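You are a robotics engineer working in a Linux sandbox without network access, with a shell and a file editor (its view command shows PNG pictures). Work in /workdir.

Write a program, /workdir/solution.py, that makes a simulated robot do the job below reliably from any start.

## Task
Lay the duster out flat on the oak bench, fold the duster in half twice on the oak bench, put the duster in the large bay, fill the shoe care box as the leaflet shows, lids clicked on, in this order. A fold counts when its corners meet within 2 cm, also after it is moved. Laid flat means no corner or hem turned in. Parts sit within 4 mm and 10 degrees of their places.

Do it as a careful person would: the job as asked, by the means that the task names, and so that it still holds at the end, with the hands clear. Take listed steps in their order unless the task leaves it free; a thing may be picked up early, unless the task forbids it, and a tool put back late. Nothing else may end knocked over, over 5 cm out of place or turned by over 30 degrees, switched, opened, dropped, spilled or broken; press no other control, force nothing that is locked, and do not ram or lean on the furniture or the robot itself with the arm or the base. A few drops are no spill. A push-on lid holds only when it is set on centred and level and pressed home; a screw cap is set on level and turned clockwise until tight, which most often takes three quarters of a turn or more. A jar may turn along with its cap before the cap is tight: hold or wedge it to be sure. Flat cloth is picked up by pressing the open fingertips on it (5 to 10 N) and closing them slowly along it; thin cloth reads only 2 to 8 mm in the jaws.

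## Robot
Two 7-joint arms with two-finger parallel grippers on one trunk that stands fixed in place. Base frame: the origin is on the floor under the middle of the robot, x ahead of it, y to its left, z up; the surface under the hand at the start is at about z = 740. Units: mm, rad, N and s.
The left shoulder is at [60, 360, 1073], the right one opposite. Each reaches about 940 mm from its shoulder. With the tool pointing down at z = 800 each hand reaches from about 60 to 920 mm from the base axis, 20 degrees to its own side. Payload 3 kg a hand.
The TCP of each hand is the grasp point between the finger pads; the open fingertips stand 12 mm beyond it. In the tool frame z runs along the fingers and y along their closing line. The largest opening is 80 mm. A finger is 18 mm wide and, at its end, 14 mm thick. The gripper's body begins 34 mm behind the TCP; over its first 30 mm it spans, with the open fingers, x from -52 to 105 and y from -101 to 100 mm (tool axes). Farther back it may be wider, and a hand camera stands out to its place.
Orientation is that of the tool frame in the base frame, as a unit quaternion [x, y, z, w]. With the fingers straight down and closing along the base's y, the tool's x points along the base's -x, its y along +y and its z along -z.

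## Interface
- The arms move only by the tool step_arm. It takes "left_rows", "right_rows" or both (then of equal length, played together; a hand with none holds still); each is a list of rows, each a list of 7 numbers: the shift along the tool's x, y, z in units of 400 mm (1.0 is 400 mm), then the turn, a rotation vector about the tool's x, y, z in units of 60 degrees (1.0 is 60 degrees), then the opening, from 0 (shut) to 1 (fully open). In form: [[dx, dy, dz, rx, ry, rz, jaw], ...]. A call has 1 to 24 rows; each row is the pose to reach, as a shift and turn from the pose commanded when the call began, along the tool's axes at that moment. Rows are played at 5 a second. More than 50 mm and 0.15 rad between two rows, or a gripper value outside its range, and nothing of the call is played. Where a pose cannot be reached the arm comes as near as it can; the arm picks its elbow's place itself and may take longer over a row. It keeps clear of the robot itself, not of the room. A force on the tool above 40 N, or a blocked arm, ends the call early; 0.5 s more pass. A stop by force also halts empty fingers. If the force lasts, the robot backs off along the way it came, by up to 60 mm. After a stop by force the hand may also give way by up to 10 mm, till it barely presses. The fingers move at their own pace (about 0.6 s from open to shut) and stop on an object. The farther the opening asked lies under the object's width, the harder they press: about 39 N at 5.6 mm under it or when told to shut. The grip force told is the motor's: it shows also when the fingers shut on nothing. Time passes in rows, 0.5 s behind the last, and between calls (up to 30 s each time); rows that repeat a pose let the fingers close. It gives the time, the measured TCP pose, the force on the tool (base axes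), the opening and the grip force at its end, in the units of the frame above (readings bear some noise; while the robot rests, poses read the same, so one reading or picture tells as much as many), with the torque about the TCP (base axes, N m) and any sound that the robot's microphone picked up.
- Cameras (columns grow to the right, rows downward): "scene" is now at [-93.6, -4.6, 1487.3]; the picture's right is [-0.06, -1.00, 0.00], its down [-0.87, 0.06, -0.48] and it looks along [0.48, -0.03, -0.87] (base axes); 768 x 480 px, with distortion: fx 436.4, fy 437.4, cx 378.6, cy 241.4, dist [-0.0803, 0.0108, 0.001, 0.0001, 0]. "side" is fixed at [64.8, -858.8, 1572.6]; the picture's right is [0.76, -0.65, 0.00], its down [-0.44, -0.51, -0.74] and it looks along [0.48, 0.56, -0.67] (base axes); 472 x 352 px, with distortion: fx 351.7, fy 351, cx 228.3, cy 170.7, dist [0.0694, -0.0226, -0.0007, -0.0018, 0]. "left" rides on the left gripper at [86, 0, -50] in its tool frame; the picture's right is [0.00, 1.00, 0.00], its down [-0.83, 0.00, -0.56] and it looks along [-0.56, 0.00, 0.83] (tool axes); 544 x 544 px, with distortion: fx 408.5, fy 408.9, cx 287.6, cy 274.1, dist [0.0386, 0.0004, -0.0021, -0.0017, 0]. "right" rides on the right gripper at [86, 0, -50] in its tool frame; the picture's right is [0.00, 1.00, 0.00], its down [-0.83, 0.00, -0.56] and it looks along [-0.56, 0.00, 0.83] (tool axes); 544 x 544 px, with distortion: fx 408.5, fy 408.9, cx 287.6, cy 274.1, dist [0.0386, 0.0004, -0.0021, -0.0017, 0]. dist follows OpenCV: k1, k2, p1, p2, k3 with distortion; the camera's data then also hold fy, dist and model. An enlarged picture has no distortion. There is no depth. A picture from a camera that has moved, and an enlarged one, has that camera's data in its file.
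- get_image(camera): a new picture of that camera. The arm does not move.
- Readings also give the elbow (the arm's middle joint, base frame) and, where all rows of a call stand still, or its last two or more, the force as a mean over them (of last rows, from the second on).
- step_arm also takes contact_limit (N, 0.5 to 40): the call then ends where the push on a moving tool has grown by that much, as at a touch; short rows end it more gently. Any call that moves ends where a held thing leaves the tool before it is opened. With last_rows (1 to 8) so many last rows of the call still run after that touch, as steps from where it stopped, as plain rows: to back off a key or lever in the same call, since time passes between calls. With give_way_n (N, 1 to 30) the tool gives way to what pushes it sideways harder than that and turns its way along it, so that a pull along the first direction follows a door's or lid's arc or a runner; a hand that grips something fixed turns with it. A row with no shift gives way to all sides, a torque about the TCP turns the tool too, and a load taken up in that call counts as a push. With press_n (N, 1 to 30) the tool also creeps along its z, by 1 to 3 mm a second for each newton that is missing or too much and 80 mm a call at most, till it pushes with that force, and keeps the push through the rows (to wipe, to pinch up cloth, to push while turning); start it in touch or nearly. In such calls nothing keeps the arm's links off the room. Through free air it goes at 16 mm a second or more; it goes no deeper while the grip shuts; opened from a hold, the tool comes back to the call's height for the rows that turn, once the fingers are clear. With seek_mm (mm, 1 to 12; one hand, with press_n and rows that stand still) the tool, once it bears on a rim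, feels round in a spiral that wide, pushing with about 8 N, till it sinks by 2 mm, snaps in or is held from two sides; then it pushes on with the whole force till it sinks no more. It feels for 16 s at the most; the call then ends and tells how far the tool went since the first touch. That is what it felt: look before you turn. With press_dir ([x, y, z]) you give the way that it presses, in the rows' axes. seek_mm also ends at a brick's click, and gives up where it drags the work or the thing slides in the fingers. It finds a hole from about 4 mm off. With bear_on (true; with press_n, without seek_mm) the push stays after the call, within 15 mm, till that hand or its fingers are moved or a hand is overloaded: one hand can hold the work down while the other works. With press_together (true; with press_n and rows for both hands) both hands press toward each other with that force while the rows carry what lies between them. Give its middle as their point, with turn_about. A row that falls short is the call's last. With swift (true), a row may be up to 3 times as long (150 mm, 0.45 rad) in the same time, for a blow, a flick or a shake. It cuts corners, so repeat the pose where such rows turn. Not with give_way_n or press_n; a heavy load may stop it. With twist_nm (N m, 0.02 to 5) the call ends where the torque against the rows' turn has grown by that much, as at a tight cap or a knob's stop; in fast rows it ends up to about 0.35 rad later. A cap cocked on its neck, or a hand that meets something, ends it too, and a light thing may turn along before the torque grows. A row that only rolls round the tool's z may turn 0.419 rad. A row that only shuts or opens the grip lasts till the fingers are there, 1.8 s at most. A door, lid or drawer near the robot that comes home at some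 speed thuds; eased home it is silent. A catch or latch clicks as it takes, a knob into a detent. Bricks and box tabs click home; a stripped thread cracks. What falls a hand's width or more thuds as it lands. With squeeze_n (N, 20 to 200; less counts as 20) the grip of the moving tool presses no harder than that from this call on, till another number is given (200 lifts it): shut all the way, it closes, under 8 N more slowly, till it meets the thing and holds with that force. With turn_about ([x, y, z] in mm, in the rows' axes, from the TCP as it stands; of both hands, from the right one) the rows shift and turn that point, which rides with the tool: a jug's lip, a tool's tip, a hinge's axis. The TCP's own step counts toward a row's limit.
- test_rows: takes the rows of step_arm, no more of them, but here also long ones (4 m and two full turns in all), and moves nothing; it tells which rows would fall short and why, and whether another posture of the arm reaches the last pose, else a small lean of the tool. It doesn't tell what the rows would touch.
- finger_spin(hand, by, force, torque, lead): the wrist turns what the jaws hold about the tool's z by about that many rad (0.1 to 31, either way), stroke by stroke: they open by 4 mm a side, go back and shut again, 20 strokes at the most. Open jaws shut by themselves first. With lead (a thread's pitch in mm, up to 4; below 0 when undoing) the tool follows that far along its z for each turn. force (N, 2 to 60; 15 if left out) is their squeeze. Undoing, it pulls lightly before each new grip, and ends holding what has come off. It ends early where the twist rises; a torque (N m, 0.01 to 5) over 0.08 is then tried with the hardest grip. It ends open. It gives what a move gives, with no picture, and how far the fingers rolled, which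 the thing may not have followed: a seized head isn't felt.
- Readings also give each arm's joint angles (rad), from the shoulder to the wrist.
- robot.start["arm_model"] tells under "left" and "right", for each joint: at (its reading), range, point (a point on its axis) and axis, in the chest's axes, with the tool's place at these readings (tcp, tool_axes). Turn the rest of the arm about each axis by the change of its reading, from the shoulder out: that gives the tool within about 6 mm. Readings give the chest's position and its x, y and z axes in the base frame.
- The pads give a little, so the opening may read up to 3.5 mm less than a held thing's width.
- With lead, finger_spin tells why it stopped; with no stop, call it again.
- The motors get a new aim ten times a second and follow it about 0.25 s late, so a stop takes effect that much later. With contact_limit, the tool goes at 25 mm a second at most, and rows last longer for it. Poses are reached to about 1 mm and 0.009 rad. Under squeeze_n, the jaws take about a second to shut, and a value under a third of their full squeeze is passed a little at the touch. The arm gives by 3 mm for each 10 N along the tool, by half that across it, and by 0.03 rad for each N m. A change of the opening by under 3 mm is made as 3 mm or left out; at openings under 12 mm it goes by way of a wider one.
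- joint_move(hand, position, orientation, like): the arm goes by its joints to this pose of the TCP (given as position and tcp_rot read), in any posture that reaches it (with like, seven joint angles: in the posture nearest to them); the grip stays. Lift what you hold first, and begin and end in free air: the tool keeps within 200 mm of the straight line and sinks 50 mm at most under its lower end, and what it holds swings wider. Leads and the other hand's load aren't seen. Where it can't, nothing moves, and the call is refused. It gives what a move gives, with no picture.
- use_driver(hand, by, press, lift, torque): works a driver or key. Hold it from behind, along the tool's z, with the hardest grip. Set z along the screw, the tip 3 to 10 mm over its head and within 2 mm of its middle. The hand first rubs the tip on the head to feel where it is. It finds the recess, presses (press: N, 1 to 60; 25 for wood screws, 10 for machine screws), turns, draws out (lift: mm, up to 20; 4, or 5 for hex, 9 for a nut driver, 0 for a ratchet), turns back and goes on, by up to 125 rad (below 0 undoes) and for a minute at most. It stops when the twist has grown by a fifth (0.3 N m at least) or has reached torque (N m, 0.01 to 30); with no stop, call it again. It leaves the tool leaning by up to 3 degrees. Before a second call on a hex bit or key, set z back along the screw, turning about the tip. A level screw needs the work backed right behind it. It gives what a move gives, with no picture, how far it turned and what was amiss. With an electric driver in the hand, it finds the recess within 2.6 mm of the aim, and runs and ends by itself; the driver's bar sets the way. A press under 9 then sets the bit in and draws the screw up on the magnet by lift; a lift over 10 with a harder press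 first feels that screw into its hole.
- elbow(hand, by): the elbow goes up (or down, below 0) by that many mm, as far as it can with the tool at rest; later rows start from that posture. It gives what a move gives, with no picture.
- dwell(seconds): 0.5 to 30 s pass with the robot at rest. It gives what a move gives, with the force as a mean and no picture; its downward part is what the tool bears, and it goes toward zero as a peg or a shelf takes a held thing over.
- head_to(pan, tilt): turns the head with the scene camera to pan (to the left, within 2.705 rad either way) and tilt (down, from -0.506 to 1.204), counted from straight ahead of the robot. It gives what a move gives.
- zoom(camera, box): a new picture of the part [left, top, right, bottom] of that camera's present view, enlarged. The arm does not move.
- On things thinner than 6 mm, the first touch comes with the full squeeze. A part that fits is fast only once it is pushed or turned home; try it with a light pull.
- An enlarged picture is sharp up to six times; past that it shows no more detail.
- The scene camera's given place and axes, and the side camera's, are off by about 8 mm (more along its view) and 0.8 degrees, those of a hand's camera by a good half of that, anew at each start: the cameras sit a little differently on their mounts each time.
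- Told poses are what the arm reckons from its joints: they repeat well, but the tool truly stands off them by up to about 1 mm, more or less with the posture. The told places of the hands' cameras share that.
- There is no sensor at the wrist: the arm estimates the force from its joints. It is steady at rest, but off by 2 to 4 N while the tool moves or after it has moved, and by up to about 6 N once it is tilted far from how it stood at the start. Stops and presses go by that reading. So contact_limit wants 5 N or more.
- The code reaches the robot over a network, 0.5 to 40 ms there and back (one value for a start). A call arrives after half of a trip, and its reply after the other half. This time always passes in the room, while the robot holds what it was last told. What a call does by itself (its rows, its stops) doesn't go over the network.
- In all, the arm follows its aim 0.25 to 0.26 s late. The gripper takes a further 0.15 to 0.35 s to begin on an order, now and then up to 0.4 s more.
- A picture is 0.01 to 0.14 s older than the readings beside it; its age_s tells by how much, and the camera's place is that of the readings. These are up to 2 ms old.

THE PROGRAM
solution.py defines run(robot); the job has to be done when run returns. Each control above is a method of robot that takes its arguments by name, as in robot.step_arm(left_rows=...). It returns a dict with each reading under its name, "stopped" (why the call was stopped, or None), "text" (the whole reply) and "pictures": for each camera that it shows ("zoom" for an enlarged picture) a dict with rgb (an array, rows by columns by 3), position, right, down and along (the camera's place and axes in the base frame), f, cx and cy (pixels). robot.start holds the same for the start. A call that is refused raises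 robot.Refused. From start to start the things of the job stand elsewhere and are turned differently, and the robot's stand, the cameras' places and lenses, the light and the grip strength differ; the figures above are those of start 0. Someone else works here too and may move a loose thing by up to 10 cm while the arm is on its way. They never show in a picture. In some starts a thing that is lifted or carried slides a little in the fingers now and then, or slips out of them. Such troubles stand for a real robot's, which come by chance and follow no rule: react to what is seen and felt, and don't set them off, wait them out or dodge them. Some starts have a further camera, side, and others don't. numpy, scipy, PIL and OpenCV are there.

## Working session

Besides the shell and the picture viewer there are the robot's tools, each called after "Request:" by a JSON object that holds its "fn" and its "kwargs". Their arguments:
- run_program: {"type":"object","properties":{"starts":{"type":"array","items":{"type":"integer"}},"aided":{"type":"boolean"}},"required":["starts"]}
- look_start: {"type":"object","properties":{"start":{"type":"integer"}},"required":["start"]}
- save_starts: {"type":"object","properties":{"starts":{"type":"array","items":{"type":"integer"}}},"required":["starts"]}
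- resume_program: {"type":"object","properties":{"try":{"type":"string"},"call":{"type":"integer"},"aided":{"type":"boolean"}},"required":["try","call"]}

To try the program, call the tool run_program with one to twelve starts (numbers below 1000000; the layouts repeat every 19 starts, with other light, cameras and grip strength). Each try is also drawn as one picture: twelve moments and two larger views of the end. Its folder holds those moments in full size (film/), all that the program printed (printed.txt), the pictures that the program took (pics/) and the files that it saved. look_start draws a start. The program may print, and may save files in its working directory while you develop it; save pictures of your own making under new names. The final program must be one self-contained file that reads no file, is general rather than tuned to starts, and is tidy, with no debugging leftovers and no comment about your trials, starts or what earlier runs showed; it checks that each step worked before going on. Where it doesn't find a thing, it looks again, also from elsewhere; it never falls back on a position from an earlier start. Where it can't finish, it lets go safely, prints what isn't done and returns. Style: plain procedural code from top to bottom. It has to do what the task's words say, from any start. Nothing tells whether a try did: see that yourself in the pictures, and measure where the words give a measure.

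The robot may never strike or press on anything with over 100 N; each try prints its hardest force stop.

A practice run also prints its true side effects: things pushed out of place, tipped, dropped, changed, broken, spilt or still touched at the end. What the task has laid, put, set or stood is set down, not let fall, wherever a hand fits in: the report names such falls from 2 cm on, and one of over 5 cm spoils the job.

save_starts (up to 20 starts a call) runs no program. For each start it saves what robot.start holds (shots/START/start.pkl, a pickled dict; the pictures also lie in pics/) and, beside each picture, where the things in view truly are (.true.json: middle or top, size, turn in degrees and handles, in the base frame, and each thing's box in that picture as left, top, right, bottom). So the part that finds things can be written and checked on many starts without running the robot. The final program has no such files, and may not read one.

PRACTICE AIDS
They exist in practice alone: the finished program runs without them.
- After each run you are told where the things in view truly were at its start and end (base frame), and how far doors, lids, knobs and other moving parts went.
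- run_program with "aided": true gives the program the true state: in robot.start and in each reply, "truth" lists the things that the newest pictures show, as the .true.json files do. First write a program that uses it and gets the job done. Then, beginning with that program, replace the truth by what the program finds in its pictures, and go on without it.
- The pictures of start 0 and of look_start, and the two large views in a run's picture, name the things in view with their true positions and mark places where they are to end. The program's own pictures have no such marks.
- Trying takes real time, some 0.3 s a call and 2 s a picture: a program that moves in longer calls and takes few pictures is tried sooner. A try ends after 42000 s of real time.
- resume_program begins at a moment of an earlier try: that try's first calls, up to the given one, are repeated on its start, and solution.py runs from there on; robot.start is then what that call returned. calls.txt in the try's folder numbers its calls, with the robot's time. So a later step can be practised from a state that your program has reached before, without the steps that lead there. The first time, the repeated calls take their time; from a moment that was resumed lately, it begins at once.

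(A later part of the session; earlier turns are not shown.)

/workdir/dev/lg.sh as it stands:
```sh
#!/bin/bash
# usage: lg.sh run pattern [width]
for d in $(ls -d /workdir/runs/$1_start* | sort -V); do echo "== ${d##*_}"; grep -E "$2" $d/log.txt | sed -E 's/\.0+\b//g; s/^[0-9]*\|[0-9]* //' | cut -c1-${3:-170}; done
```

View /workdir/tmp/m.png

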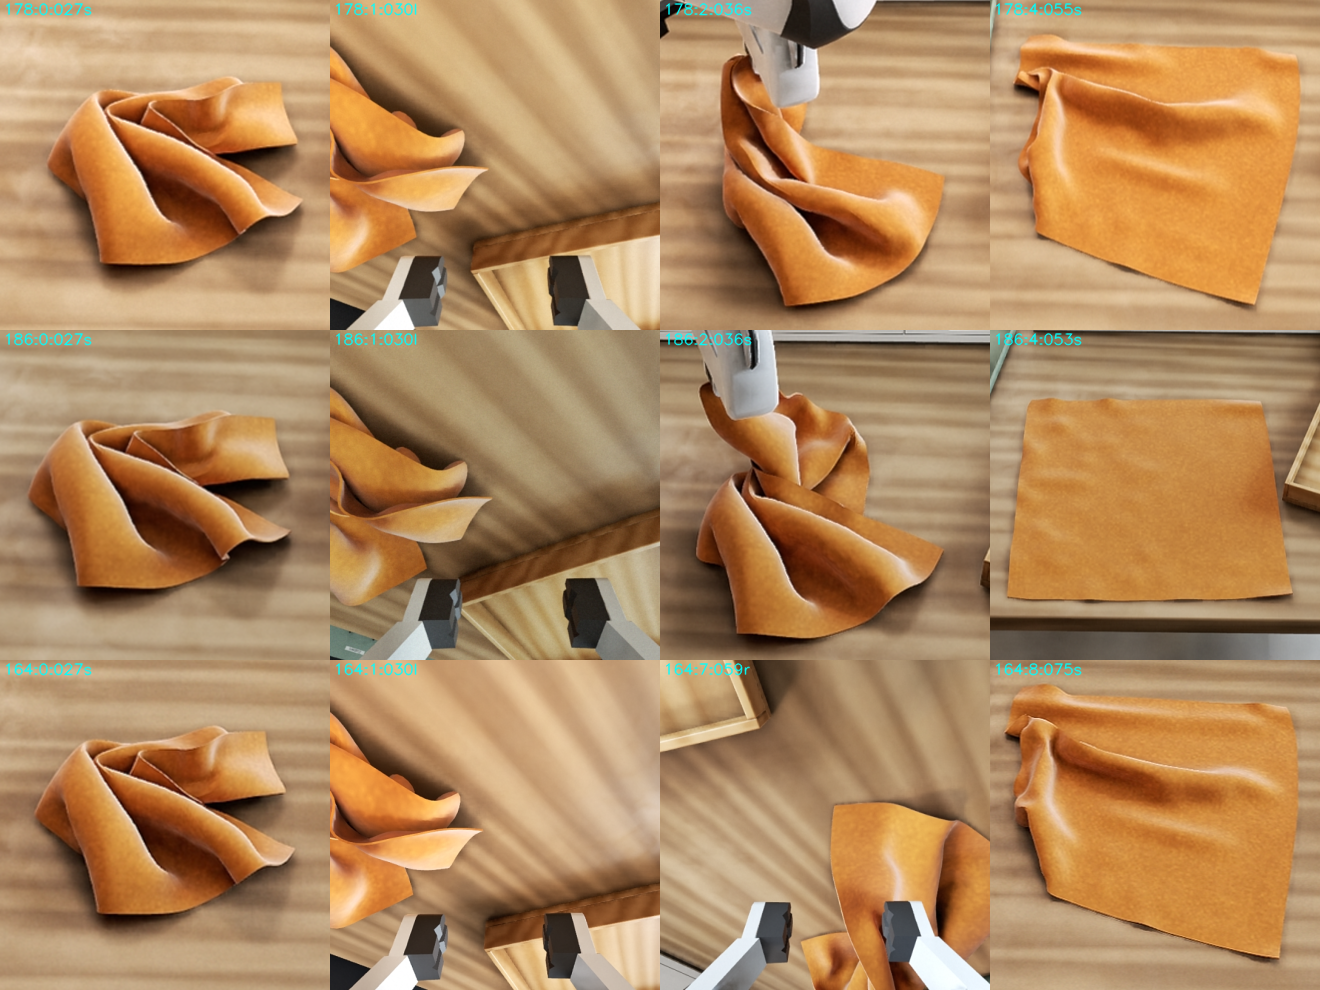

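```bash
cd /workdir; for d in runs/04[679]_start* runs/05[01]_start*; do echo "${d#runs/} $(grep -m1 'corner tip' $d/log.txt | cut -d' ' -f4,5,8-) $(grep 'pinched \[\[left' $d/log.txt | head -1 | cut -d' ' -f3) n=$(grep -c 'corner tip' $d/log.txt) $(grep -m1 -o 'OPEN [0-9.]*' $d/log.txt)"; done | sed 's/_start/ /; s/\[\[left,//' | cut -c1-130
```

```text
046 101 [2.1,147.2,131.7,-172.8] [0.85,135.0] [c0[1,-3,-1]] [493.5,-68.8,756.0],1.8]] n=2 OPEN 0.98
046 102 [3.1,148.7,133.3,-172.6] [1.9,137.0] [c0[1,-4,-2]] [493.1,-117.8,756.2],1.8]] n=2 OPEN 0.99
046 103 [3.9,144.4,124.7,-174.0] [1.7,133.5] [c0[-1,-3,1]] [496.2,-117.6,755.5],1.8]] n=2 OPEN 0.99
046 104   n=0 
046 106 [0.94,147.0,128.9,-174.3] [2.2,136.6] [c0[2,-2,-2]] [493.8,-169.7,757.1],2.0]] n=2 OPEN 0.98
046 107 [4.0,146.2,129.4,-173.4] [1.9,134.4] [c0[0,-5,-1]] [494.5,-217.0,756.1],1.8]] n=2 OPEN 1.0
046 108   n=0 
046 129 [2.8,145.0,126.5,-172.9] [1.5,133.3] [c0[2,-4,-1]] [643.3,-67.5,756.8],2.0]] n=2 OPEN 0.98
046 96   n=0 
046 97 [3.3,147.1,131.9,-174.3] [2.1,135.5] [c0[2,-4,-1]] [593.5,-16.6,757.0],1.9]] n=2 OPEN 1.0
046 98 [1.0,144.8,128.5,-175.5] [0.95,133.2] [c0[1,-3,-2]] [594.3,-117.5,755.9],1.9]] n=2 OPEN 0.98
046 99 [4.3,148.0,131.5,-173.2] [1.6,136.9] [c0[1,-5,-1]] [544.2,-66.2,754.9],1.7]] n=2 OPEN 0.98
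047 114 [2.9,146.4,129.8,-175.1] [1.0,135.4] [c0[1,-4,-2]] [493.9,-117.9,756.8],1.8]] n=2 OPEN 0.99
047 115 [1.5,146.1,132.1,-172.7] [1.5,132.5] [c0[1,-3,0]] [595.6,-219.9,756.8],0.00]] n=4 
047 116 [6.9,148.1,130.5,-170.8] [1.8,136.4] [c0[1,-7,-1]] [594.1,-15.1,755.5],1.8]] n=2 OPEN 0.99
047 117 [3.4,145.6,130.0,-173.8] [1.4,133.1] [c0[0,-3,0]] [595.0,-119.0,756.2],1.9]] n=2 OPEN 0.99
047 118 [5.0,147.9,133.2,-171.6] [0.79,135.0] [c0[0,-3,1]] [545.5,-67.8,756.0],1.9]] n=2 OPEN 0.99
047 119 [4.3,147.2,129.5,-174.9] [2.1,137.1] [c0[-1,-2,1]] [546.8,-18.5,756.1],1.9]] n=2 OPEN 0.99
047 120 [3.4,147.4,130.4,-175.9] [2.0,137.5] [c0[0,-4,-1]] [494.2,-67.8,756.0],1.8]] n=2 OPEN 1.0
047 121 [3.6,146.9,127.5,-172.8] [1.6,136.5] [c0[0,-3,2]] [495.6,-117.8,755.1],1.9]] n=2 OPEN 1.0
047 123 [5.6,147.7,132.1,-169.2] [1.7,134.0] [c0[2,-7,0]] [543.9,-15.3,756.7],1.7]] n=2 OPEN 0.98
047 125 [2.4,146.4,130.3,-174.8] [0.69,135.1] [c0[-1,-1,2]] [496.7,-170.1,756.3],1.7]] n=2 OPEN 0.98
047 126 [3.0,144.9,124.7,-174.2] [2.2,134.6] [c0[1,-2,-1]] [494.1,-219.6,755.6],1.8]] n=2 OPEN 0.99
047 129 [3.9,143.9,123.9,-173.7] [1.5,132.7] [c0[2,-3,-1]] [643.9,-67.3,756.3],1.8]] n=2 OPEN 0.97
049 133 [3.5,146.4,128.8,-175.6] [1.7,136.3] [c0[0,-3,-1]] [494.1,-118.2,755.5],1.8]] n=2 OPEN 1.0
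049 134 [5.0,145.0,130.4,-173.1] [1.3,131.4] [c0[0,-3,0]] [596.1,-217.7,756.7],1.8]] n=2 OPEN 0.99
049 135 [3.6,148.5,133.2,-170.3] [1.7,135.6] [c0[1,-2,-1]] [594.5,-20.5,756.2],1.7]] n=2 OPEN 0.99
049 136 [1.2,144.4,129.2,-179.3] [1.8,133.9] [c0[0,0,-1]] [595.6,-120.7,756.0],1.7]] n=2 OPEN 0.99
049 137 [2.0,146.0,129.1,-175.3] [1.2,135.0] [c0[1,-3,-2]] [543.6,-68.2,757.1],1.8]] n=2 OPEN 0.99
049 138 [3.1,148.4,132.6,-175.5] [2.1,138.4] [c0[1,-4,-2]] [543.8,-17.5,755.6],1.8]] n=2 OPEN 0.98
049 139 [3.9,147.0,131.7,-175.0] [1.0,135.7] [c0[0,-3,0]] [495.2,-69.0,756.0],1.8]] n=2 OPEN 0.99
049 140 [4.8,147.5,129.1,-172.6] [1.8,136.8] [c0[0,-6,-1]] [494.5,-115.0,756.4],1.7]] n=2 OPEN 1.0
049 142 [5.8,147.6,132.5,-172.6] [1.3,135.2] [c0[0,-5,0]] [544.9,-15.6,756.0],1.9]] n=2 OPEN 0.99
049 144 [7.0,135.4,90.7,180.0] [0.96,135.4] [c0[-13,3,15]] [510.0,-173.0,756.1],0.00]] n=3 OPEN 0.99
049 145 [1.6,147.9,131.8,-173.2] [1.7,136.5] [c0[2,-3,-3]] [492.2,-219.1,756.5],2.0]] n=2 OPEN 0.99
049 148 [3.0,141.9,117.7,-175.8] [1.8,132.8] [c0[2,-2,-2]] [644.1,-68.7,756.3],1.8]] n=2 OPEN 0.98
050 152 [0.44,146.0,128.6,-179.1] [2.1,137.2] [c0[-2,-1,0]] [496.4,-120.0,755.7],1.9]] n=2 OPEN 0.99
050 153 [2.2,145.7,128.7,-171.4] [1.7,132.7] [c0[0,-2,-1]] [596.0,-219.2,757.2],1.8]] n=2 OPEN 0.99
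050 154 [3.7,144.7,130.4,-179.0] [1.8,133.6] [c0[0,-4,0]] [595.6,-16.9,756.2],2.0]] n=2 OPEN 0.99
050 155 [4.1,145.5,128.8,-172.8] [1.6,133.1] [c0[-1,-5,0]] [596.4,-116.4,755.3],1.6]] n=2 OPEN 1.0
050 156 [2.9,146.0,129.6,-175.8] [1.5,135.1] [c0[-1,-2,1]] [547.0,-69.4,755.7],1.7]] n=2 OPEN 0.99
050 157 [4.0,147.9,131.0,-172.6] [1.8,136.6] [c0[-1,-3,0]] [545.6,-18.4,756.4],2.0]] n=2 OPEN 1.0
050 158 [1.2,147.5,132.2,-173.4] [1.7,135.5] [c0[2,-1,-1]] [493.2,-70.9,756.6],1.9]] n=2 OPEN 0.98
050 159 [2.4,147.2,128.4,-172.7] [2.3,136.6] [c0[1,-4,-2]] [494.4,-117.5,756.0],1.7]] n=2 OPEN 0.99
050 161 [2.9,148.1,129.7,-171.6] [1.4,137.1] [c0[3,-3,-2]] [542.3,-18.4,756.2],1.8]] n=2 OPEN 1.0
050 163 [0.62,146.8,126.1,-172.7] [1.8,136.9] [c0[1,-2,-1]] [493.7,-169.5,757.1],1.8]] n=2 OPEN 1.0
050 164 [7.0,136.0,91.9,-179.9] [1.7,136.0] [c0[-13,2,15]] [509.5,-221.6,756.1],0.00]] n=4 OPEN 0.81
050 167 [3.0,144.5,126.5,-173.1] [1.7,132.2] [c0[0,-2,1]] [645.7,-69.0,756.1],1.9]] n=2 OPEN 0.99
051 171 [1.8,146.4,128.6,-172.8] [0.88,135.0] [c0[0,-2,0]] [494.8,-118.9,755.7],2.0]] n=2 OPEN 0.99
051 172 [3.3,145.4,128.4,-173.2] [1.8,133.1] [c0[2,-5,-2]] [594.2,-215.7,756.0],1.8]] n=2 OPEN 0.99
051 173 [2.2,146.2,133.0,-173.0] [2.0,132.3] [c0[1,-2,0]] [594.3,-20.2,756.4],1.7]] n=2 OPEN 0.98
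051 174 [3.9,145.5,126.0,-170.4] [1.4,133.1] [c0[1,-5,-2]] [594.2,-117.1,755.9],1.8]] n=2 OPEN 0.98
051 175 [2.0,146.5,131.2,-175.5] [1.2,135.1] [c0[1,-3,-1]] [543.4,-69.2,756.3],1.8]] n=2 OPEN 1.0
051 176 [3.0,147.2,131.5,-174.5] [1.7,135.9] [c0[0,-2,0]] [544.5,-19.4,755.2],1.9]] n=2 OPEN 0.99
051 177 [4.8,147.6,128.3,-172.3] [2.2,137.2] [c0[0,-5,-1]] [495.0,-66.8,755.9],1.8]] n=2 OPEN 1.0
051 178 [3.7,148.6,131.9,-168.6] [1.5,135.7] [c0[2,-5,-1]] [491.6,-117.7,757.2],2.7]] n=2 OPEN 0.77
051 180 [2.6,145.6,125.9,-173.0] [1.8,134.8] [c0[2,-2,0]] [543.0,-19.3,756.0],1.6]] n=2 OPEN 1.0
051 182 [1.2,146.2,128.6,-173.6] [1.1,135.0] [c0[0,-1,0]] [494.1,-170.9,756.8],1.9]] n=2 OPEN 0.98
051 183 [2.8,146.8,129.4,-173.4] [2.2,135.7] [c0[1,-5,-3]] [493.2,-217.0,755.9],1.9]] n=2 OPEN 0.99
051 186 [3.7,146.4,131.6,-169.1] [1.6,131.6] [c0[1,-3,0]] [643.4,-68.3,756.2],1.8]] n=2 OPEN 0.99
```

```bash
cd /workdir; grep -H 'STUCK' runs/04[5-9]_start*/log.txt runs/05[01]_start*/log.txt | sed 's#runs/##; s#/log.txt##' | cut -c1-100; echo; grep -Hi 'left the\|slip\|no longer' runs/0[3-5]*_start*/log.txt | grep TEXT | sed 's#runs/##; s#/log.txt##' | cut -c1-220 | tail -20
```

```text
046_start103:82|132 STUCK the duster's free end does not lie straight
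046_start107:87|152 STUCK the second fold is not even
046_start96:31|46 STUCK the left hand does not get where it should
046_start97:79|141 STUCK the duster's free end does not lie straight
046_start99:86|143 STUCK the second fold is not even
047_start115:50|79 STUCK no corner of the duster could be picked up
047_start116:75|104 STUCK the first fold is not even
047_start118:88|133 STUCK the duster's free end does not lie straight
047_start123:76|106 STUCK the first fold is not even
047_start125:99|147 STUCK the second fold is not even
047_start126:87|133 STUCK the duster's free end does not lie straight
049_start137:91|137 STUCK the second fold is not even
049_start140:121|181 STUCK the folded duster could not be picked up
050_start153:78|114 STUCK the duster is not where it was
050_start154:113|181 STUCK the duster slipped or caught
050_start155:78|111 STUCK the duster is not where it was
050_start158:115|180 STUCK the duster is not where it was
050_start159:99|152 STUCK the second fold is not even
050_start161:99|155 STUCK the second fold is not even
050_start164:75|112 STUCK the duster does not lie flat
050_start167:97|148 STUCK the second fold is not even
051_start178:55|84 STUCK the duster does not lie flat
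051_start186:53|80 STUCK the duster does not lie flat

033_start0:33|78   TEXT stopped in row 14 (right hand): the held thing left the tool; the commanded pose is now the measured one
033_start0:64|123   TEXT stopped in row 17 (right hand): the held thing left the tool; the commanded pose is now the measured one
033_start13:68|126   TEXT stopped in row 17 (right hand): the held thing left the tool; the commanded pose is now the measured one
033_start15:41|83   TEXT stopped in row 12 (left hand): the held thing left the tool; the commanded pose is now the measured one
033_start2:41|88   TEXT stopped in row 12 (left hand): the held thing left the tool; the commanded pose is now the measured one
033_start3:57|110   TEXT stopped in row 15 (right hand): the held thing left the tool; the commanded pose is now the measured one
034_start13:33|67   TEXT stopped in row 8 (right hand): the held thing left the tool; the commanded pose is now the measured one
034_start2:33|69   TEXT stopped in row 12 (right hand): the held thing left the tool; the commanded pose is now the measured one
034_start2:34|70   TEXT stopped in row 3 (left hand): the held thing left the tool; the commanded pose is now the measured one
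034_start3:62|119   TEXT stopped in row 15 (right hand): the held thing left the tool; the commanded pose is now the measured one
034_start6:33|65   TEXT stopped in row 10 (right hand): the held thing left the tool; the commanded pose is now the measured one
035_start0:39|89   TEXT stopped in row 15 (right hand): the held thing left the tool; the commanded pose is now the measured one
037_start0:68|140   TEXT stopped in row 15 (right hand): the held thing left the tool; the commanded pose is now the measured one
037_start13:68|137   TEXT stopped in row 15 (right hand): the held thing left the tool; the commanded pose is now the measured one
037_start13:69|138   TEXT stopped in row 3 (right hand): the held thing left the tool; the commanded pose is now the measured one
037_start15:69|147   TEXT stopped in row 17 (right hand): the held thing left the tool; the commanded pose is now the measured one
037_start6:68|128   TEXT stopped in row 13 (right hand): the held thing left the tool; the commanded pose is now the measured one
040_start13:6|138   TEXT stopped in row 21 (right hand): the held thing left the tool; the commanded pose is now the measured one
046_start103:75|120   TEXT stopped in row 15 (right hand): the held thing left the tool; the commanded pose is now the measured one
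```

```bash
cd /workdir; grep -h 'FOLD1' runs/050_start*/log.txt | cut -c1-110 | head -30; grep -v 'untw\|mount\|spot\|found\|tray' runs/050_start167/log.txt | cut -c1-170 | sed -n 8,30p
```

```text
69|95 FOLD1 L[-12,2,12] R[-1,-2,1][743,741] [[144,294,149,296],4,3]
75|108 FOLD1 L[2,12,12] R[-2,1,1][743,741] [[291,145,301,149],6,28]
69|98 FOLD1 L[-3,-7,16] R[2,-7,0][741,741] [[146,299,158,295],8,-1]
75|110 FOLD1 L[6,-5,16] R[7,1,0][741,741] [[298,145,301,153],6,-34]
69|96 FOLD1 L[-14,4,12] R[6,1,0][743,741] [[139,296,155,299],6,0]
75|108 FOLD1 L[4,14,12] R[1,-6,0][743,741] [[296,147,302,149],9,12]
69|94 FOLD1 L[0,0,15] R[14,2,0][741,741] [[150,291,145,303],5,3]
75|108 FOLD1 L[-1,0,15] R[-2,15,0][741,741] [[302,149,294,144],12,-4]
69|98 FOLD1 L[-6,0,16] R[4,-3,0][741,741] [[139,296,160,299],6,-2]
75|112 FOLD1 L[-1,7,16] R[-3,-4,0][741,741] [[290,152,303,147],9,22]
69|96 FOLD1 L[-11,0,14] R[-90,6,7][741,741] [[148,289,149,302],5,5]
75|109 FOLD1 L[1,-12,14] R[-6,-90,6][741,741] [[303,149,290,147],8,-4]
98|150 FOLD1 L[-11,-55,0] R[-91,-128,14][741,752] [[156,157,134,160],9,-1]
107|164 FOLD1 L[-12,-54,0] R[-85,-132,11][741,752] [[146,173,145,157],11,80]
117|181 FOLD1 L[13,-59,6] R[-74,-138,15][749,760] None
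69|98 FOLD1 L[-8,3,16] R[-2,-2,1][741,741] [[146,291,154,297],5,-1]
75|112 FOLD1 L[2,9,16] R[-3,2,1][741,741] [[292,147,300,149],7,16]
69|97 FOLD1 L[-8,2,16] R[-5,-5,3][741,741] [[143,294,155,296],5,-3]
75|110 FOLD1 L[-1,-9,15] R[4,-4,4][741,741] [[300,146,293,147],7,-5]
99|152 FOLD1 L[-29,38,-19] R[65,42,-1][760,742] None
69|95 FOLD1 L[-10,5,14] R[4,0,0][741,741] [[146,295,157,297],8,0]
75|108 FOLD1 L[5,10,14] R[0,-3,0][741,741] [[294,147,302,150],9,9]
70|101 FOLD1 L[-9,3,14] R[2,-2,1][741,741] [[141,293,154,298],4,0]
76|113 FOLD1 L[-3,-11,14] R[2,2,1][741,741] [[298,147,293,147],8,-10]
68|93 FOLD1 L[-12,6,13] R[3,-1,0][743,741] [[136,288,160,299],8,3]
74|106 FOLD1 L[-7,-12,13] R[0,4,0][743,741] [[304,146,289,149],9,-2]
45|54 span 259.6
46|60   miss left [-0.40,3.1,-0.40] 0.00
51|67   miss right [-1.1,0.10,-3.0] 0.00
53|70 OPEN 0.99 [[703,190,745],[412,173,741],[425,-121,748],[713,-96,741]] [[295,295,295,297],5,3]
55|74 corner left [410.8,173.4,742.0] true-est [c1[1,0,-1]]
56|74 corner right [423.6,-121.1,742.0] true-est [c2[1,0,6]]
59|78 pinched [[left,[423.6,158.1,753.9],2.6],[right,[435.4,-104.8,755.0],1.9]]
62|82 guess left None
63|82 corner right [691.2,-100.6,742.0] true-est [c3[2,2,-1]]
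63|82 guess right [9.0,-1.3,0.00]
65|87   miss right [-0.55,-1.8,-2.6] 0.01
66|91   miss right [0.60,1.9,2.5] 0.01
68|93 FOLD1 L[-12,6,13] R[3,-1,0][743,741] [[136,288,160,299],8,3]
72|103   miss right [-1.2,-0.80,-3.1] 0.01
74|106 FOLD1 L[-7,-12,13] R[0,4,0][743,741] [[304,146,289,149],9,-2]
76|110 corner right [703.4,-37.8,742.0] true-est []
77|110 corner left [710.0,101.3,742.0] true-est [c2[-3,-3,-1],c3[-3,-7,-1]]
77|110 width 139.3
81|124 pinched [[right,[673.2,-6.4,757.5],4.2],[left,[678.9,80.7,755.3],3.5]]
82|125   miss right [-1.1,-0.10,-3.0] 0.00
82|125   miss left [-0.80,0.60,-3.5] 0.01
83|125 pinched2 [T[3,-14,15],3[22,-11,1]]
84|125  []
```

```bash
cd /workdir; python3 dev/pics.py 260 6 051_171:-4~ 051_172:-2~ 051_173:-4~ 051_174:-2~ 051_177:-4~ 051_175:-2~ 051_183:-4~ 051_182:-2~
```

```text
(no output)
```

View /workdir/tmp/m.png

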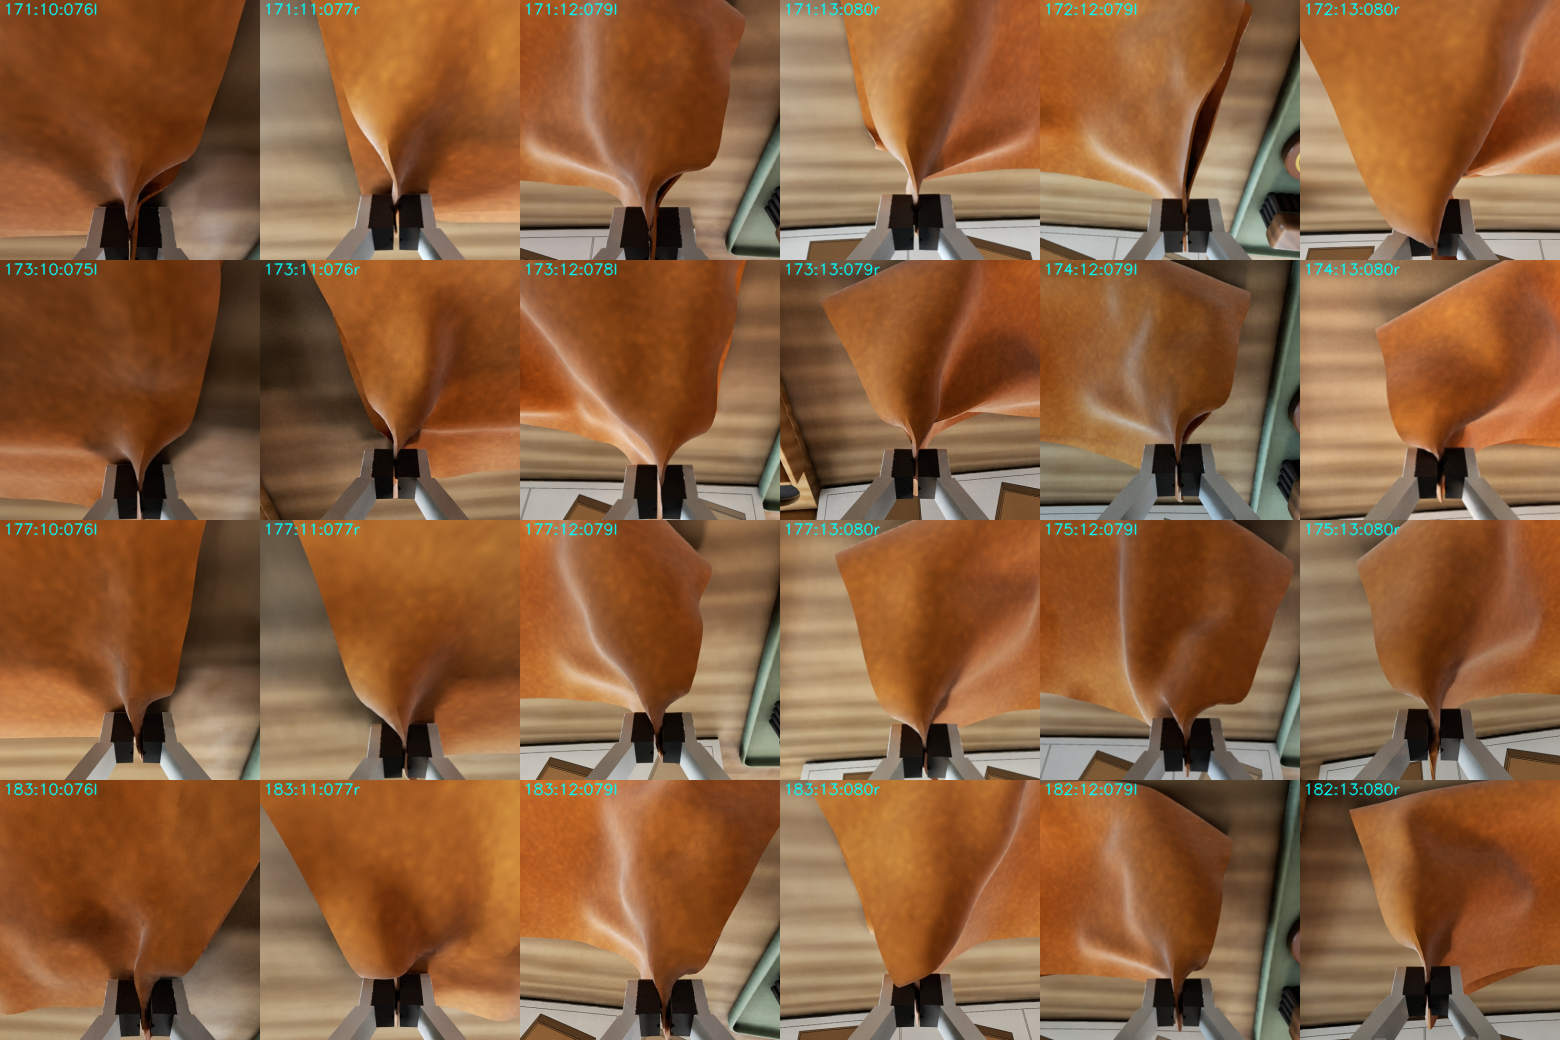

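```bash
cd /workdir; grep -v 'untw\|mount\|spot\|found\|tray' runs/050_start158/log.txt | cut -c1-170 | sed -n 10,22p; sed -n 56,70p runs/050_start158/calls.txt | cut -c1-150;  python3 dev/pics.py 300 5 050_158:4~9 050_167:10~15 050_159:10~15 050_152:10~15
```

```text
54|76 OPEN 0.98 [[587,187,741],[292,187,741],[291,-107,747],[581,-101,741]] [[295,295,296,292],4,0]
56|80 corner left [290.6,183.9,742.0] true-est [c1[1,3,-1]]
57|80 corner right [290.4,-104.1,742.0] true-est [c2[1,-3,5]]
60|84 pinched [[left,[303.6,168.3,753.7],2.4],[right,[302.7,-88.8,754.5],1.9]]
63|87 corner left [566.4,186.4,742.0] true-est [c0[2,2,-1]]
63|87 guess left [2.5,4.0,0.00]
64|87 corner right [553.0,-99.5,742.0] true-est [c3[10,-2,-1]]
64|87 guess right [14.6,-4.7,0.00]
69|98 FOLD1 L[-8,3,16] R[-2,-2,1][741,741] [[146,291,154,297],5,-1]
73|108   miss left [-1.7,1.0,-3.7] 0.01
75|112 FOLD1 L[2,9,16] R[-3,2,1][741,741] [[292,147,300,149],7,16]
77|115 corner right [596.1,3.4,742.0] true-est [c0[-3,-4,-1],c1[-4,5,15]]
78|115 corner left [555.1,143.8,742.0] true-est []
56 79.8 s get_image
57 79.8 s get_image
58 81.0 s step_arm
59 82.0 s step_arm
60 83.7 s step_arm
61 84.5 s step_arm
62 87.0 s step_arm
63 87.0 s get_image
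64 87.1 s get_image
65 88.9 s step_arm
66 92.0 s step_arm
67 95.3 s step_arm
68 97.5 s joint_move
69 97.5 s zoom
70 100.9 s step_arm
```

View /workdir/tmp/m.png

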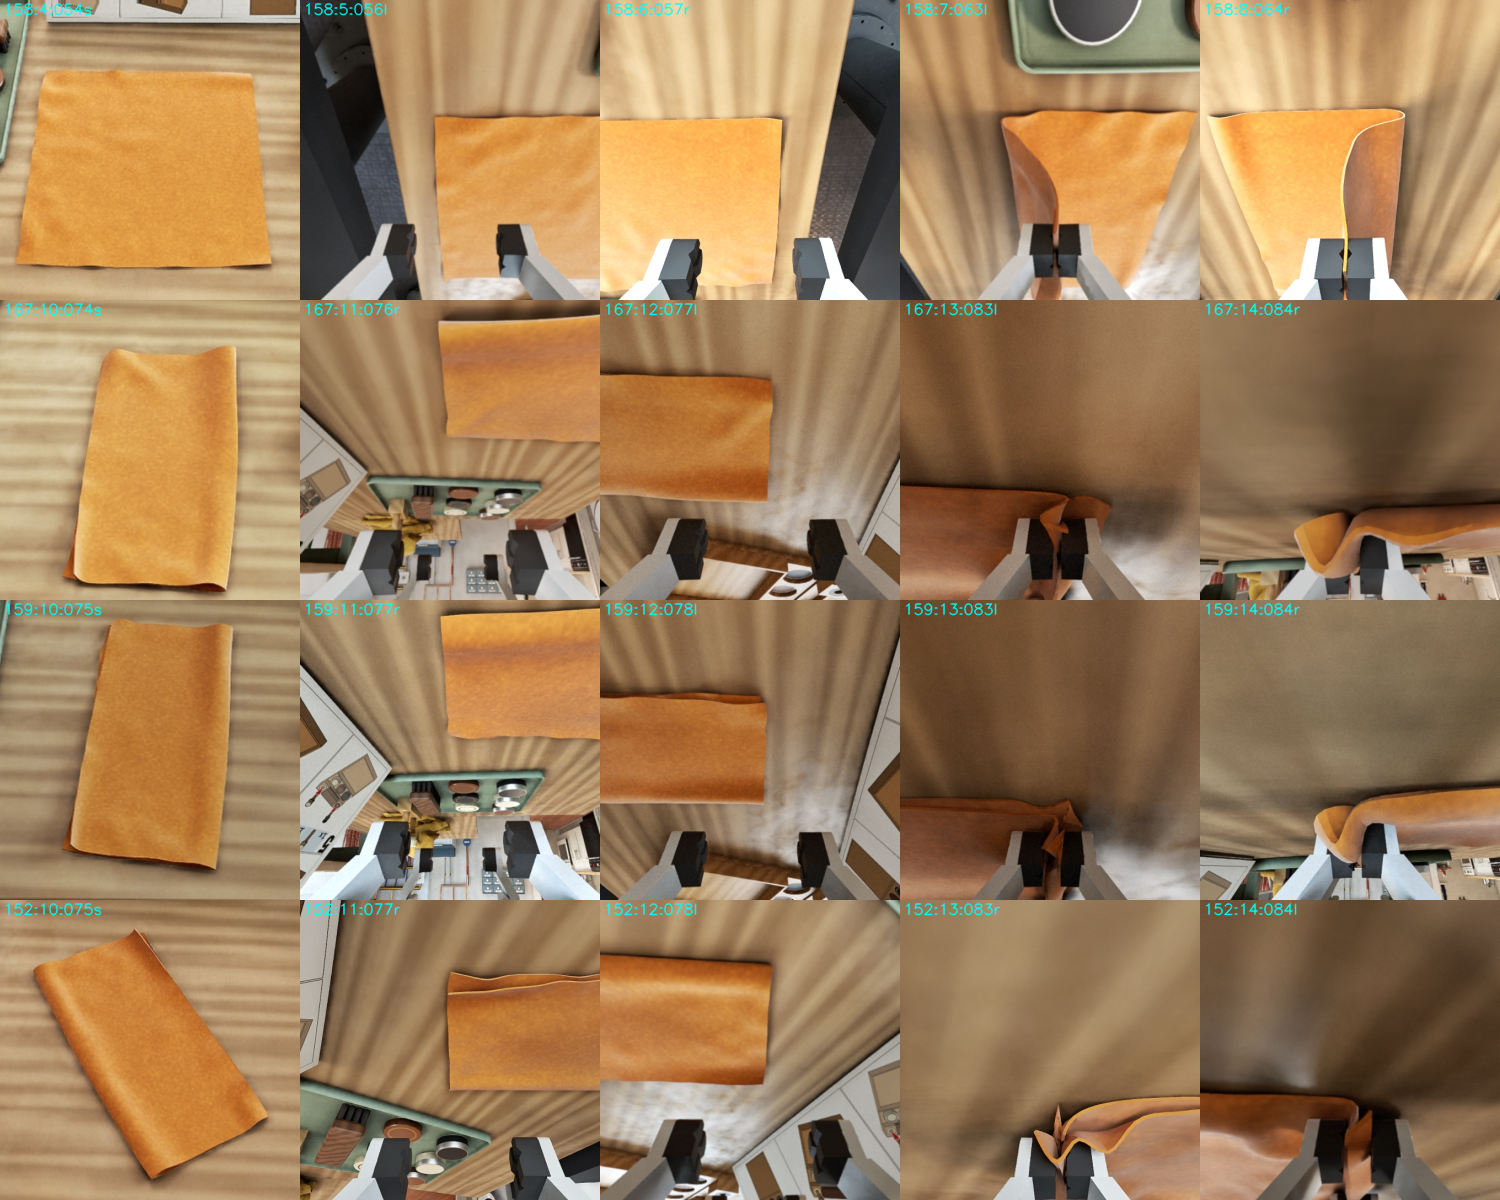

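```bash
cd /workdir; grep -v 'untw\|mount\|spot\|found\|tray' runs/050_start157/log.txt | cut -c1-170 | sed -n 9,20p; python3 dev/pics.py 330 4 050_157:7~11
```

```text
56|77 corner left [343.4,191.4,742.0] true-est [c1[0,-5,-1]]
57|77 corner right [331.3,-107.3,742.0] true-est [c2[3,0,7]]
60|81 pinched [[left,[355.5,176.8,753.9],2.5],[right,[345.1,-91.4,756.6],4.3]]
61|82   miss left [-0.10,-0.20,-3.0] 0.01
63|84 guess left None
64|84 corner right [564.2,-114.7,742.0] true-est [c3[39,9,-1]]
64|84 guess right [46.5,5.9,0.00]
69|96 FOLD1 L[-11,0,14] R[-90,6,7][741,741] [[148,289,149,302],5,5]
73|105   miss right [-2.4,-1.1,-3.7] 0.01
75|109 FOLD1 L[1,-12,14] R[-6,-90,6][741,741] [[303,149,290,147],8,-4]
77|112 corner right [622.9,-64.2,742.0] true-est []
78|112 corner left [632.2,107.2,742.0] true-est [c3[-6,-2,-1]]
```

View /workdir/tmp/m.png

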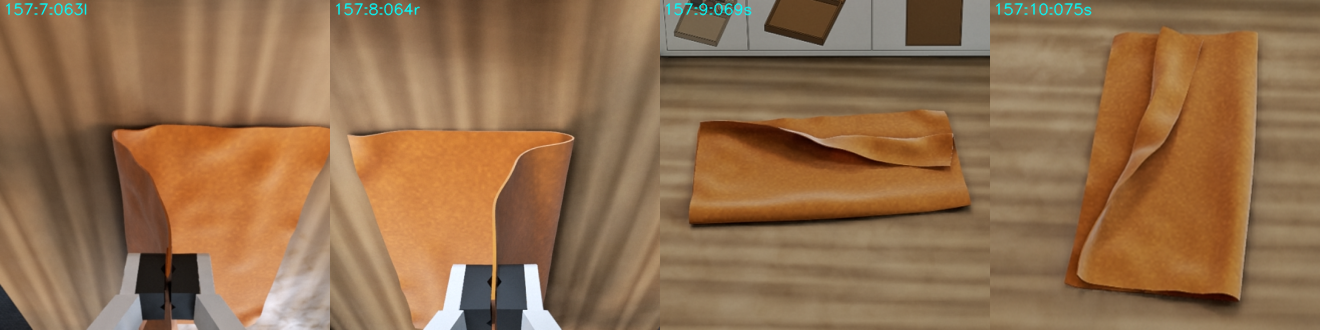

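```bash
cd /workdir; dev/lg.sh 050 'SPREAD|pinched2|landed2|pressed|VARIANT|width' 130 | cut -c1-130
```

```text
== start152
edge 250 [682,-75,740] [555,5.5,740] VARIANT 0
width 140.2
pinched2 [T[17,-14,7],3[11,-24,1]]
landed2 [T[11,-19,14],3[0,-25,8],2[13,-19,7],B[9,-22,2]]
pressed [-6.6,20.7,15.4] [0,0]
SPREAD 22/18[[3,4,10],[-14,8,-3],[-9,11,-3]] z744 [[147,156,161,148],11,-2]
SPREAD 22/17[[3,4,10],[-14,9,-4],[-9,11,-4]] z745 [[148,164,153,154],13,84]
SPREAD 14/8[[-2,4,8],[-4,5,-6],[-2,8,-3]] z757 [[203,275,182,185],58,74]
== start153
edge 350 [788,-208,740] [655,-110.3,740] VARIANT 1
== start154
edge 348 [786,44,740] [653,40,740] VARIANT 2
width 147.8
pinched2 [T[1,-1,18],3[6,-19,1]]
landed2 [T[0,0,26],3[4,-17,5],2[24,8,6],B[10,-18,4]]
pressed [-7.2,18.5,14.9] [0,0]
SPREAD 31/31[[7,6,14],[-6,-4,3],[9,23,1]] z741 [[142,157,152,148],16,-2]
SPREAD 31/31[[6,6,14],[-7,-4,3],[9,23,1]] z741 [[147,145,142,158],8,85]
== start155
edge 348 [784,-73,740] [653,-4,740] VARIANT 3
== start156
edge 298 [734,-16,740] [603,20,740] VARIANT 0
width 146.1
pinched2 [T[17,-14,10],3[11,-18,2]]
landed2 [T[10,-18,17],3[1,-20,9],2[17,-6,7],B[7,-18,3]]
pressed [-6.5,20.6,16.3] [0,0]
SPREAD 19/19[[-1,-1,9],[-19,1,2],[-7,14,0]] z741 [[144,152,158,148],9,-1]
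SPREAD 19/18[[-1,-1,9],[-18,2,2],[-6,14,0]] z741 [[149,158,148,154],14,84]
SPREAD 13/10[[1,1,9],[-2,0,-1],[3,8,-2]] z752 None
== start157
edge 298 [732,45,740] [603,40,740] VARIANT 1
width 171.7
pinched2 [T[1,73,26],3[1,-7,13]]
landed2 [3[1,-7,21],2[19,-27,2],B[6,29,1]]
pressed [-6.1,-21.7,14.4] [0,0]
== start158
edge 248 [682,-13,740] [553,40,740] VARIANT 2
width 146.3
pinched2 [T[7,-11,28],3[11,-18,5]]
landed2 [T[3,-13,34],3[8,-20,17],2[21,-11,4],B[9,-19,2]]
pressed [-5.9,18.4,15.4] [0,0]
SPREAD 21/19[[6,1,7],[-13,-1,-2],[-1,6,-5]] z747 [[153,147,134,150],10,-1]
SPREAD 21/19[[6,0,8],[-13,-1,-1],[-1,6,-3]] z746 [[150,153,134,159],11,68]
== start159
edge 248 [686,-69,740] [553,5.5,740] VARIANT 3
width 143.7
pinched2 [T[3,-12,6],3[5,-11,3]]
landed2 [T[1,-13,14],3[-46,25,2],2[37,22,20],B[14,-18,1]]
pressed [-6.4,-18,14.7] [0,0]
== start161
edge 298 [740,53,740] [603,40,740] VARIANT 0
width 141
pinched2 [T[10,-16,10],3[22,-23,8]]
landed2 [T[8,-18,18],3[-67,8,2],B[8,-28,10]]
pressed [-6.9,21.4,14] [0,0]
== start163
edge 248 [682,-133,740] [553,-53.6,740] VARIANT 1
width 151.9
pinched2 [T[2,-12,5],3[1,-5,5]]
landed2 [T[0,-11,13],3[0,-5,14],2[6,-14,4],B[-2,-17,1]]
pressed [-6.7,-20.8,16.3] [0,0]
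SPREAD 35/35[[-3,-9,-1],[-34,-11,-2],[-25,-8,-1]] z743 [[155,148,153,147],6,2]
SPREAD 35/35[[-2,-6,0],[-34,-7,-2],[-25,-3,-1]] z743 [[158,149,153,148],6,58]
SPREAD 34/34[[-1,-5,1],[-33,-7,-1],[-25,-3,1]] z742 [[158,150,153,147],7,57]
SPREAD 34/34[[-2,-6,1],[-33,-7,-1],[-25,-4,1]] z742 [[157,151,155,147],8,64]
SPREAD 30/30[[-2,-5,1],[-30,-1,-2],[-29,-2,0]] z751 None
== start164
edge 248 [694,-207,740] [553,-116,740] VARIANT 2
== start167
edge 398 [844,-18,740] [683,37.1,740] VARIANT 3
width 139.3
pinched2 [T[3,-14,15],3[22,-11,1]]
landed2 [T[2,-13,24],3[-27,52,9],B[11,-18,1]]
pressed [-7.4,-18.3,14.3] [0,0]
```

```bash
cd /workdir; ls runs | grep '^020'; grep -v 'untw\|mount\|spot' runs/020_start2/log.txt | cut -c1-210 | sed -n 4,200p | awk 'NR<=30 || NR>95'
```

```text
020_start2
020_start9
26|24 found [677.3,-268.0,740.0,-7.3] [black,brown,cream] [black,cream] {('tin', 'black'): [560.7, 290.8, 765.4, 0.0], ('tin', 'brown'): [560.8, 440.8, 766.5, 0.0], ('tin', 'cream'): [560.7, 365.9, 765.5, 0.0],
26|24 ===== [tin,cream]
26|24 heading -35 0 9.6
28|30 measure left tin [560.7,366.0,765.5,0.00] moved [0.00,0.06,0.00,0.00] 0.57 true-est [-0.74,2.0,0.47] tilt 0
34|36 gripped left 50.2 [-0.84,0.62,0.67] [0.00,-0.30,-0.10]
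35|40 carried 50.2
43|50 measure right tin [391.4,3.3,761.0,0.00] moved [-1.6,3.3,0.00,0.00] 0.61 true-est [1.6,-1.3,0.00] tilt 0
49|57 gripped right 50.6 [0.12,0.29,-0.20] [0.20,-2.0,0.80]
50|57 measure right tin [390.3,4.6,761.7,0.00] moved [-1.1,1.2,0.66,0.00] 0.62 true-est [1.7,-0.56,-0.66] tilt 0
52|61 measure right tin [739.3,-341.8,834.4,28.7] moved [-0.75,1.1,0.66,0.00] 0.70 true-est [1.7,-0.23,-0.36] tilt 0
57|66 lowered [0.04,0.54,-0.20] [0.00,-0.60,1.0]
61|70 box [677.8,-267.8,740.0,-7.3] [0.44,0.19,0.00,-0.04] 0.72
62|70 measure right tin [739.2,-340.8,771.3,28.7] moved [-1.2,1.7,2.3,0.00] 0.77 true-est [1.8,-1.2,-2.3] tilt 0
62|70 ===== [tin,brown]
62|70 heading 50 0 7.3
64|72 measure left tin [561.0,441.1,766.5,0.00] moved [0.12,0.25,0.00,0.00] 0.85 true-est [-0.95,1.9,-0.47] tilt 0
70|79 gripped left 50.4 [0.65,-0.05,0.03] [-0.80,-0.30,0.00]
71|82 carried 50.4
79|93 measure right tin [392.6,1.0,761.0,0.00] moved [-0.38,1.0,0.00,0.00] 0.86 true-est [1.4,0.00,0.00] tilt 0
85|99 gripped right 50.2 [-0.32,-0.10,-0.30] [-1.0,-0.30,2.0]
86|99 measure right tin [392.0,2.2,761.9,0.00] moved [-0.62,1.2,0.94,0.00] 0.78 true-est [2.0,-1.2,-0.94] tilt 0
88|103 measure right tin [750.9,-274.5,834.8,28.7] moved [-0.12,1.8,0.84,0.00] 0.73 true-est [1.1,-0.54,-0.84] tilt 0
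93|107 lowered [-0.47,0.02,-0.00] [-1.7,-1.7,3.6]
97|111 box [677.8,-267.9,740.0,-7.3] [0.00,-0.12,0.00,0.02] 0.68
98|111 measure right tin [748.4,-275.8,769.8,28.7] moved [-0.81,1.1,0.84,0.00] 0.84 true-est [1.6,-0.21,-0.84] tilt 0
98|111 ===== [lid,cream]
98|111 heading 55 0 9.1
100|113 measure left lid [645.9,441.0,754.9,0.00] moved [-0.56,0.12,0.00,0.00] 0.77 true-est [-0.87,2.0,0.08] tilt 0
106|120 gripped left 54.6 [0.13,0.32,0.28] [-1.5,-0.20,0.40]
107|123 carried 54.6
```

```bash
cd /workdir; for k in 152 156 158 154 163 159 167; do echo $k $(grep -A2 ' hang' runs/050_start$k/log.txt | grep corner | cut -c1-120); done; python3 dev/pics.py 390 4 050_163:15,16,17 050_159:15 050_152:15,16,17 050_156:15
```

```text
152 87|136 corner right [530.9,-78.3,742.0] true-est [c2[-6,-2,3],c3[-1,4,11]]
156 88|137 corner right [593.7,-59.5,742.0] true-est [c2[-11,0,6],c3[0,17,11]]
158 88|143 corner right [534.0,-22.2,742.0] true-est [c2[-6,-1,5],c3[6,7,8]]
154 88|141 corner right [636.6,-48.3,742.0] true-est [c2[-20,-4,4],c3[-4,24,12]]
163 89|144 corner left [529.7,0.72,742.0] true-est [c0[0,-7,4],c1[-9,-4,-1]]
159 87|134 corner left [534.0,58.7,742.0] true-est [c1[0,-4,-1]]
167 87|134 corner left [657.0,103.1,742.0] true-est [c1[-4,-2,-1]]
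```

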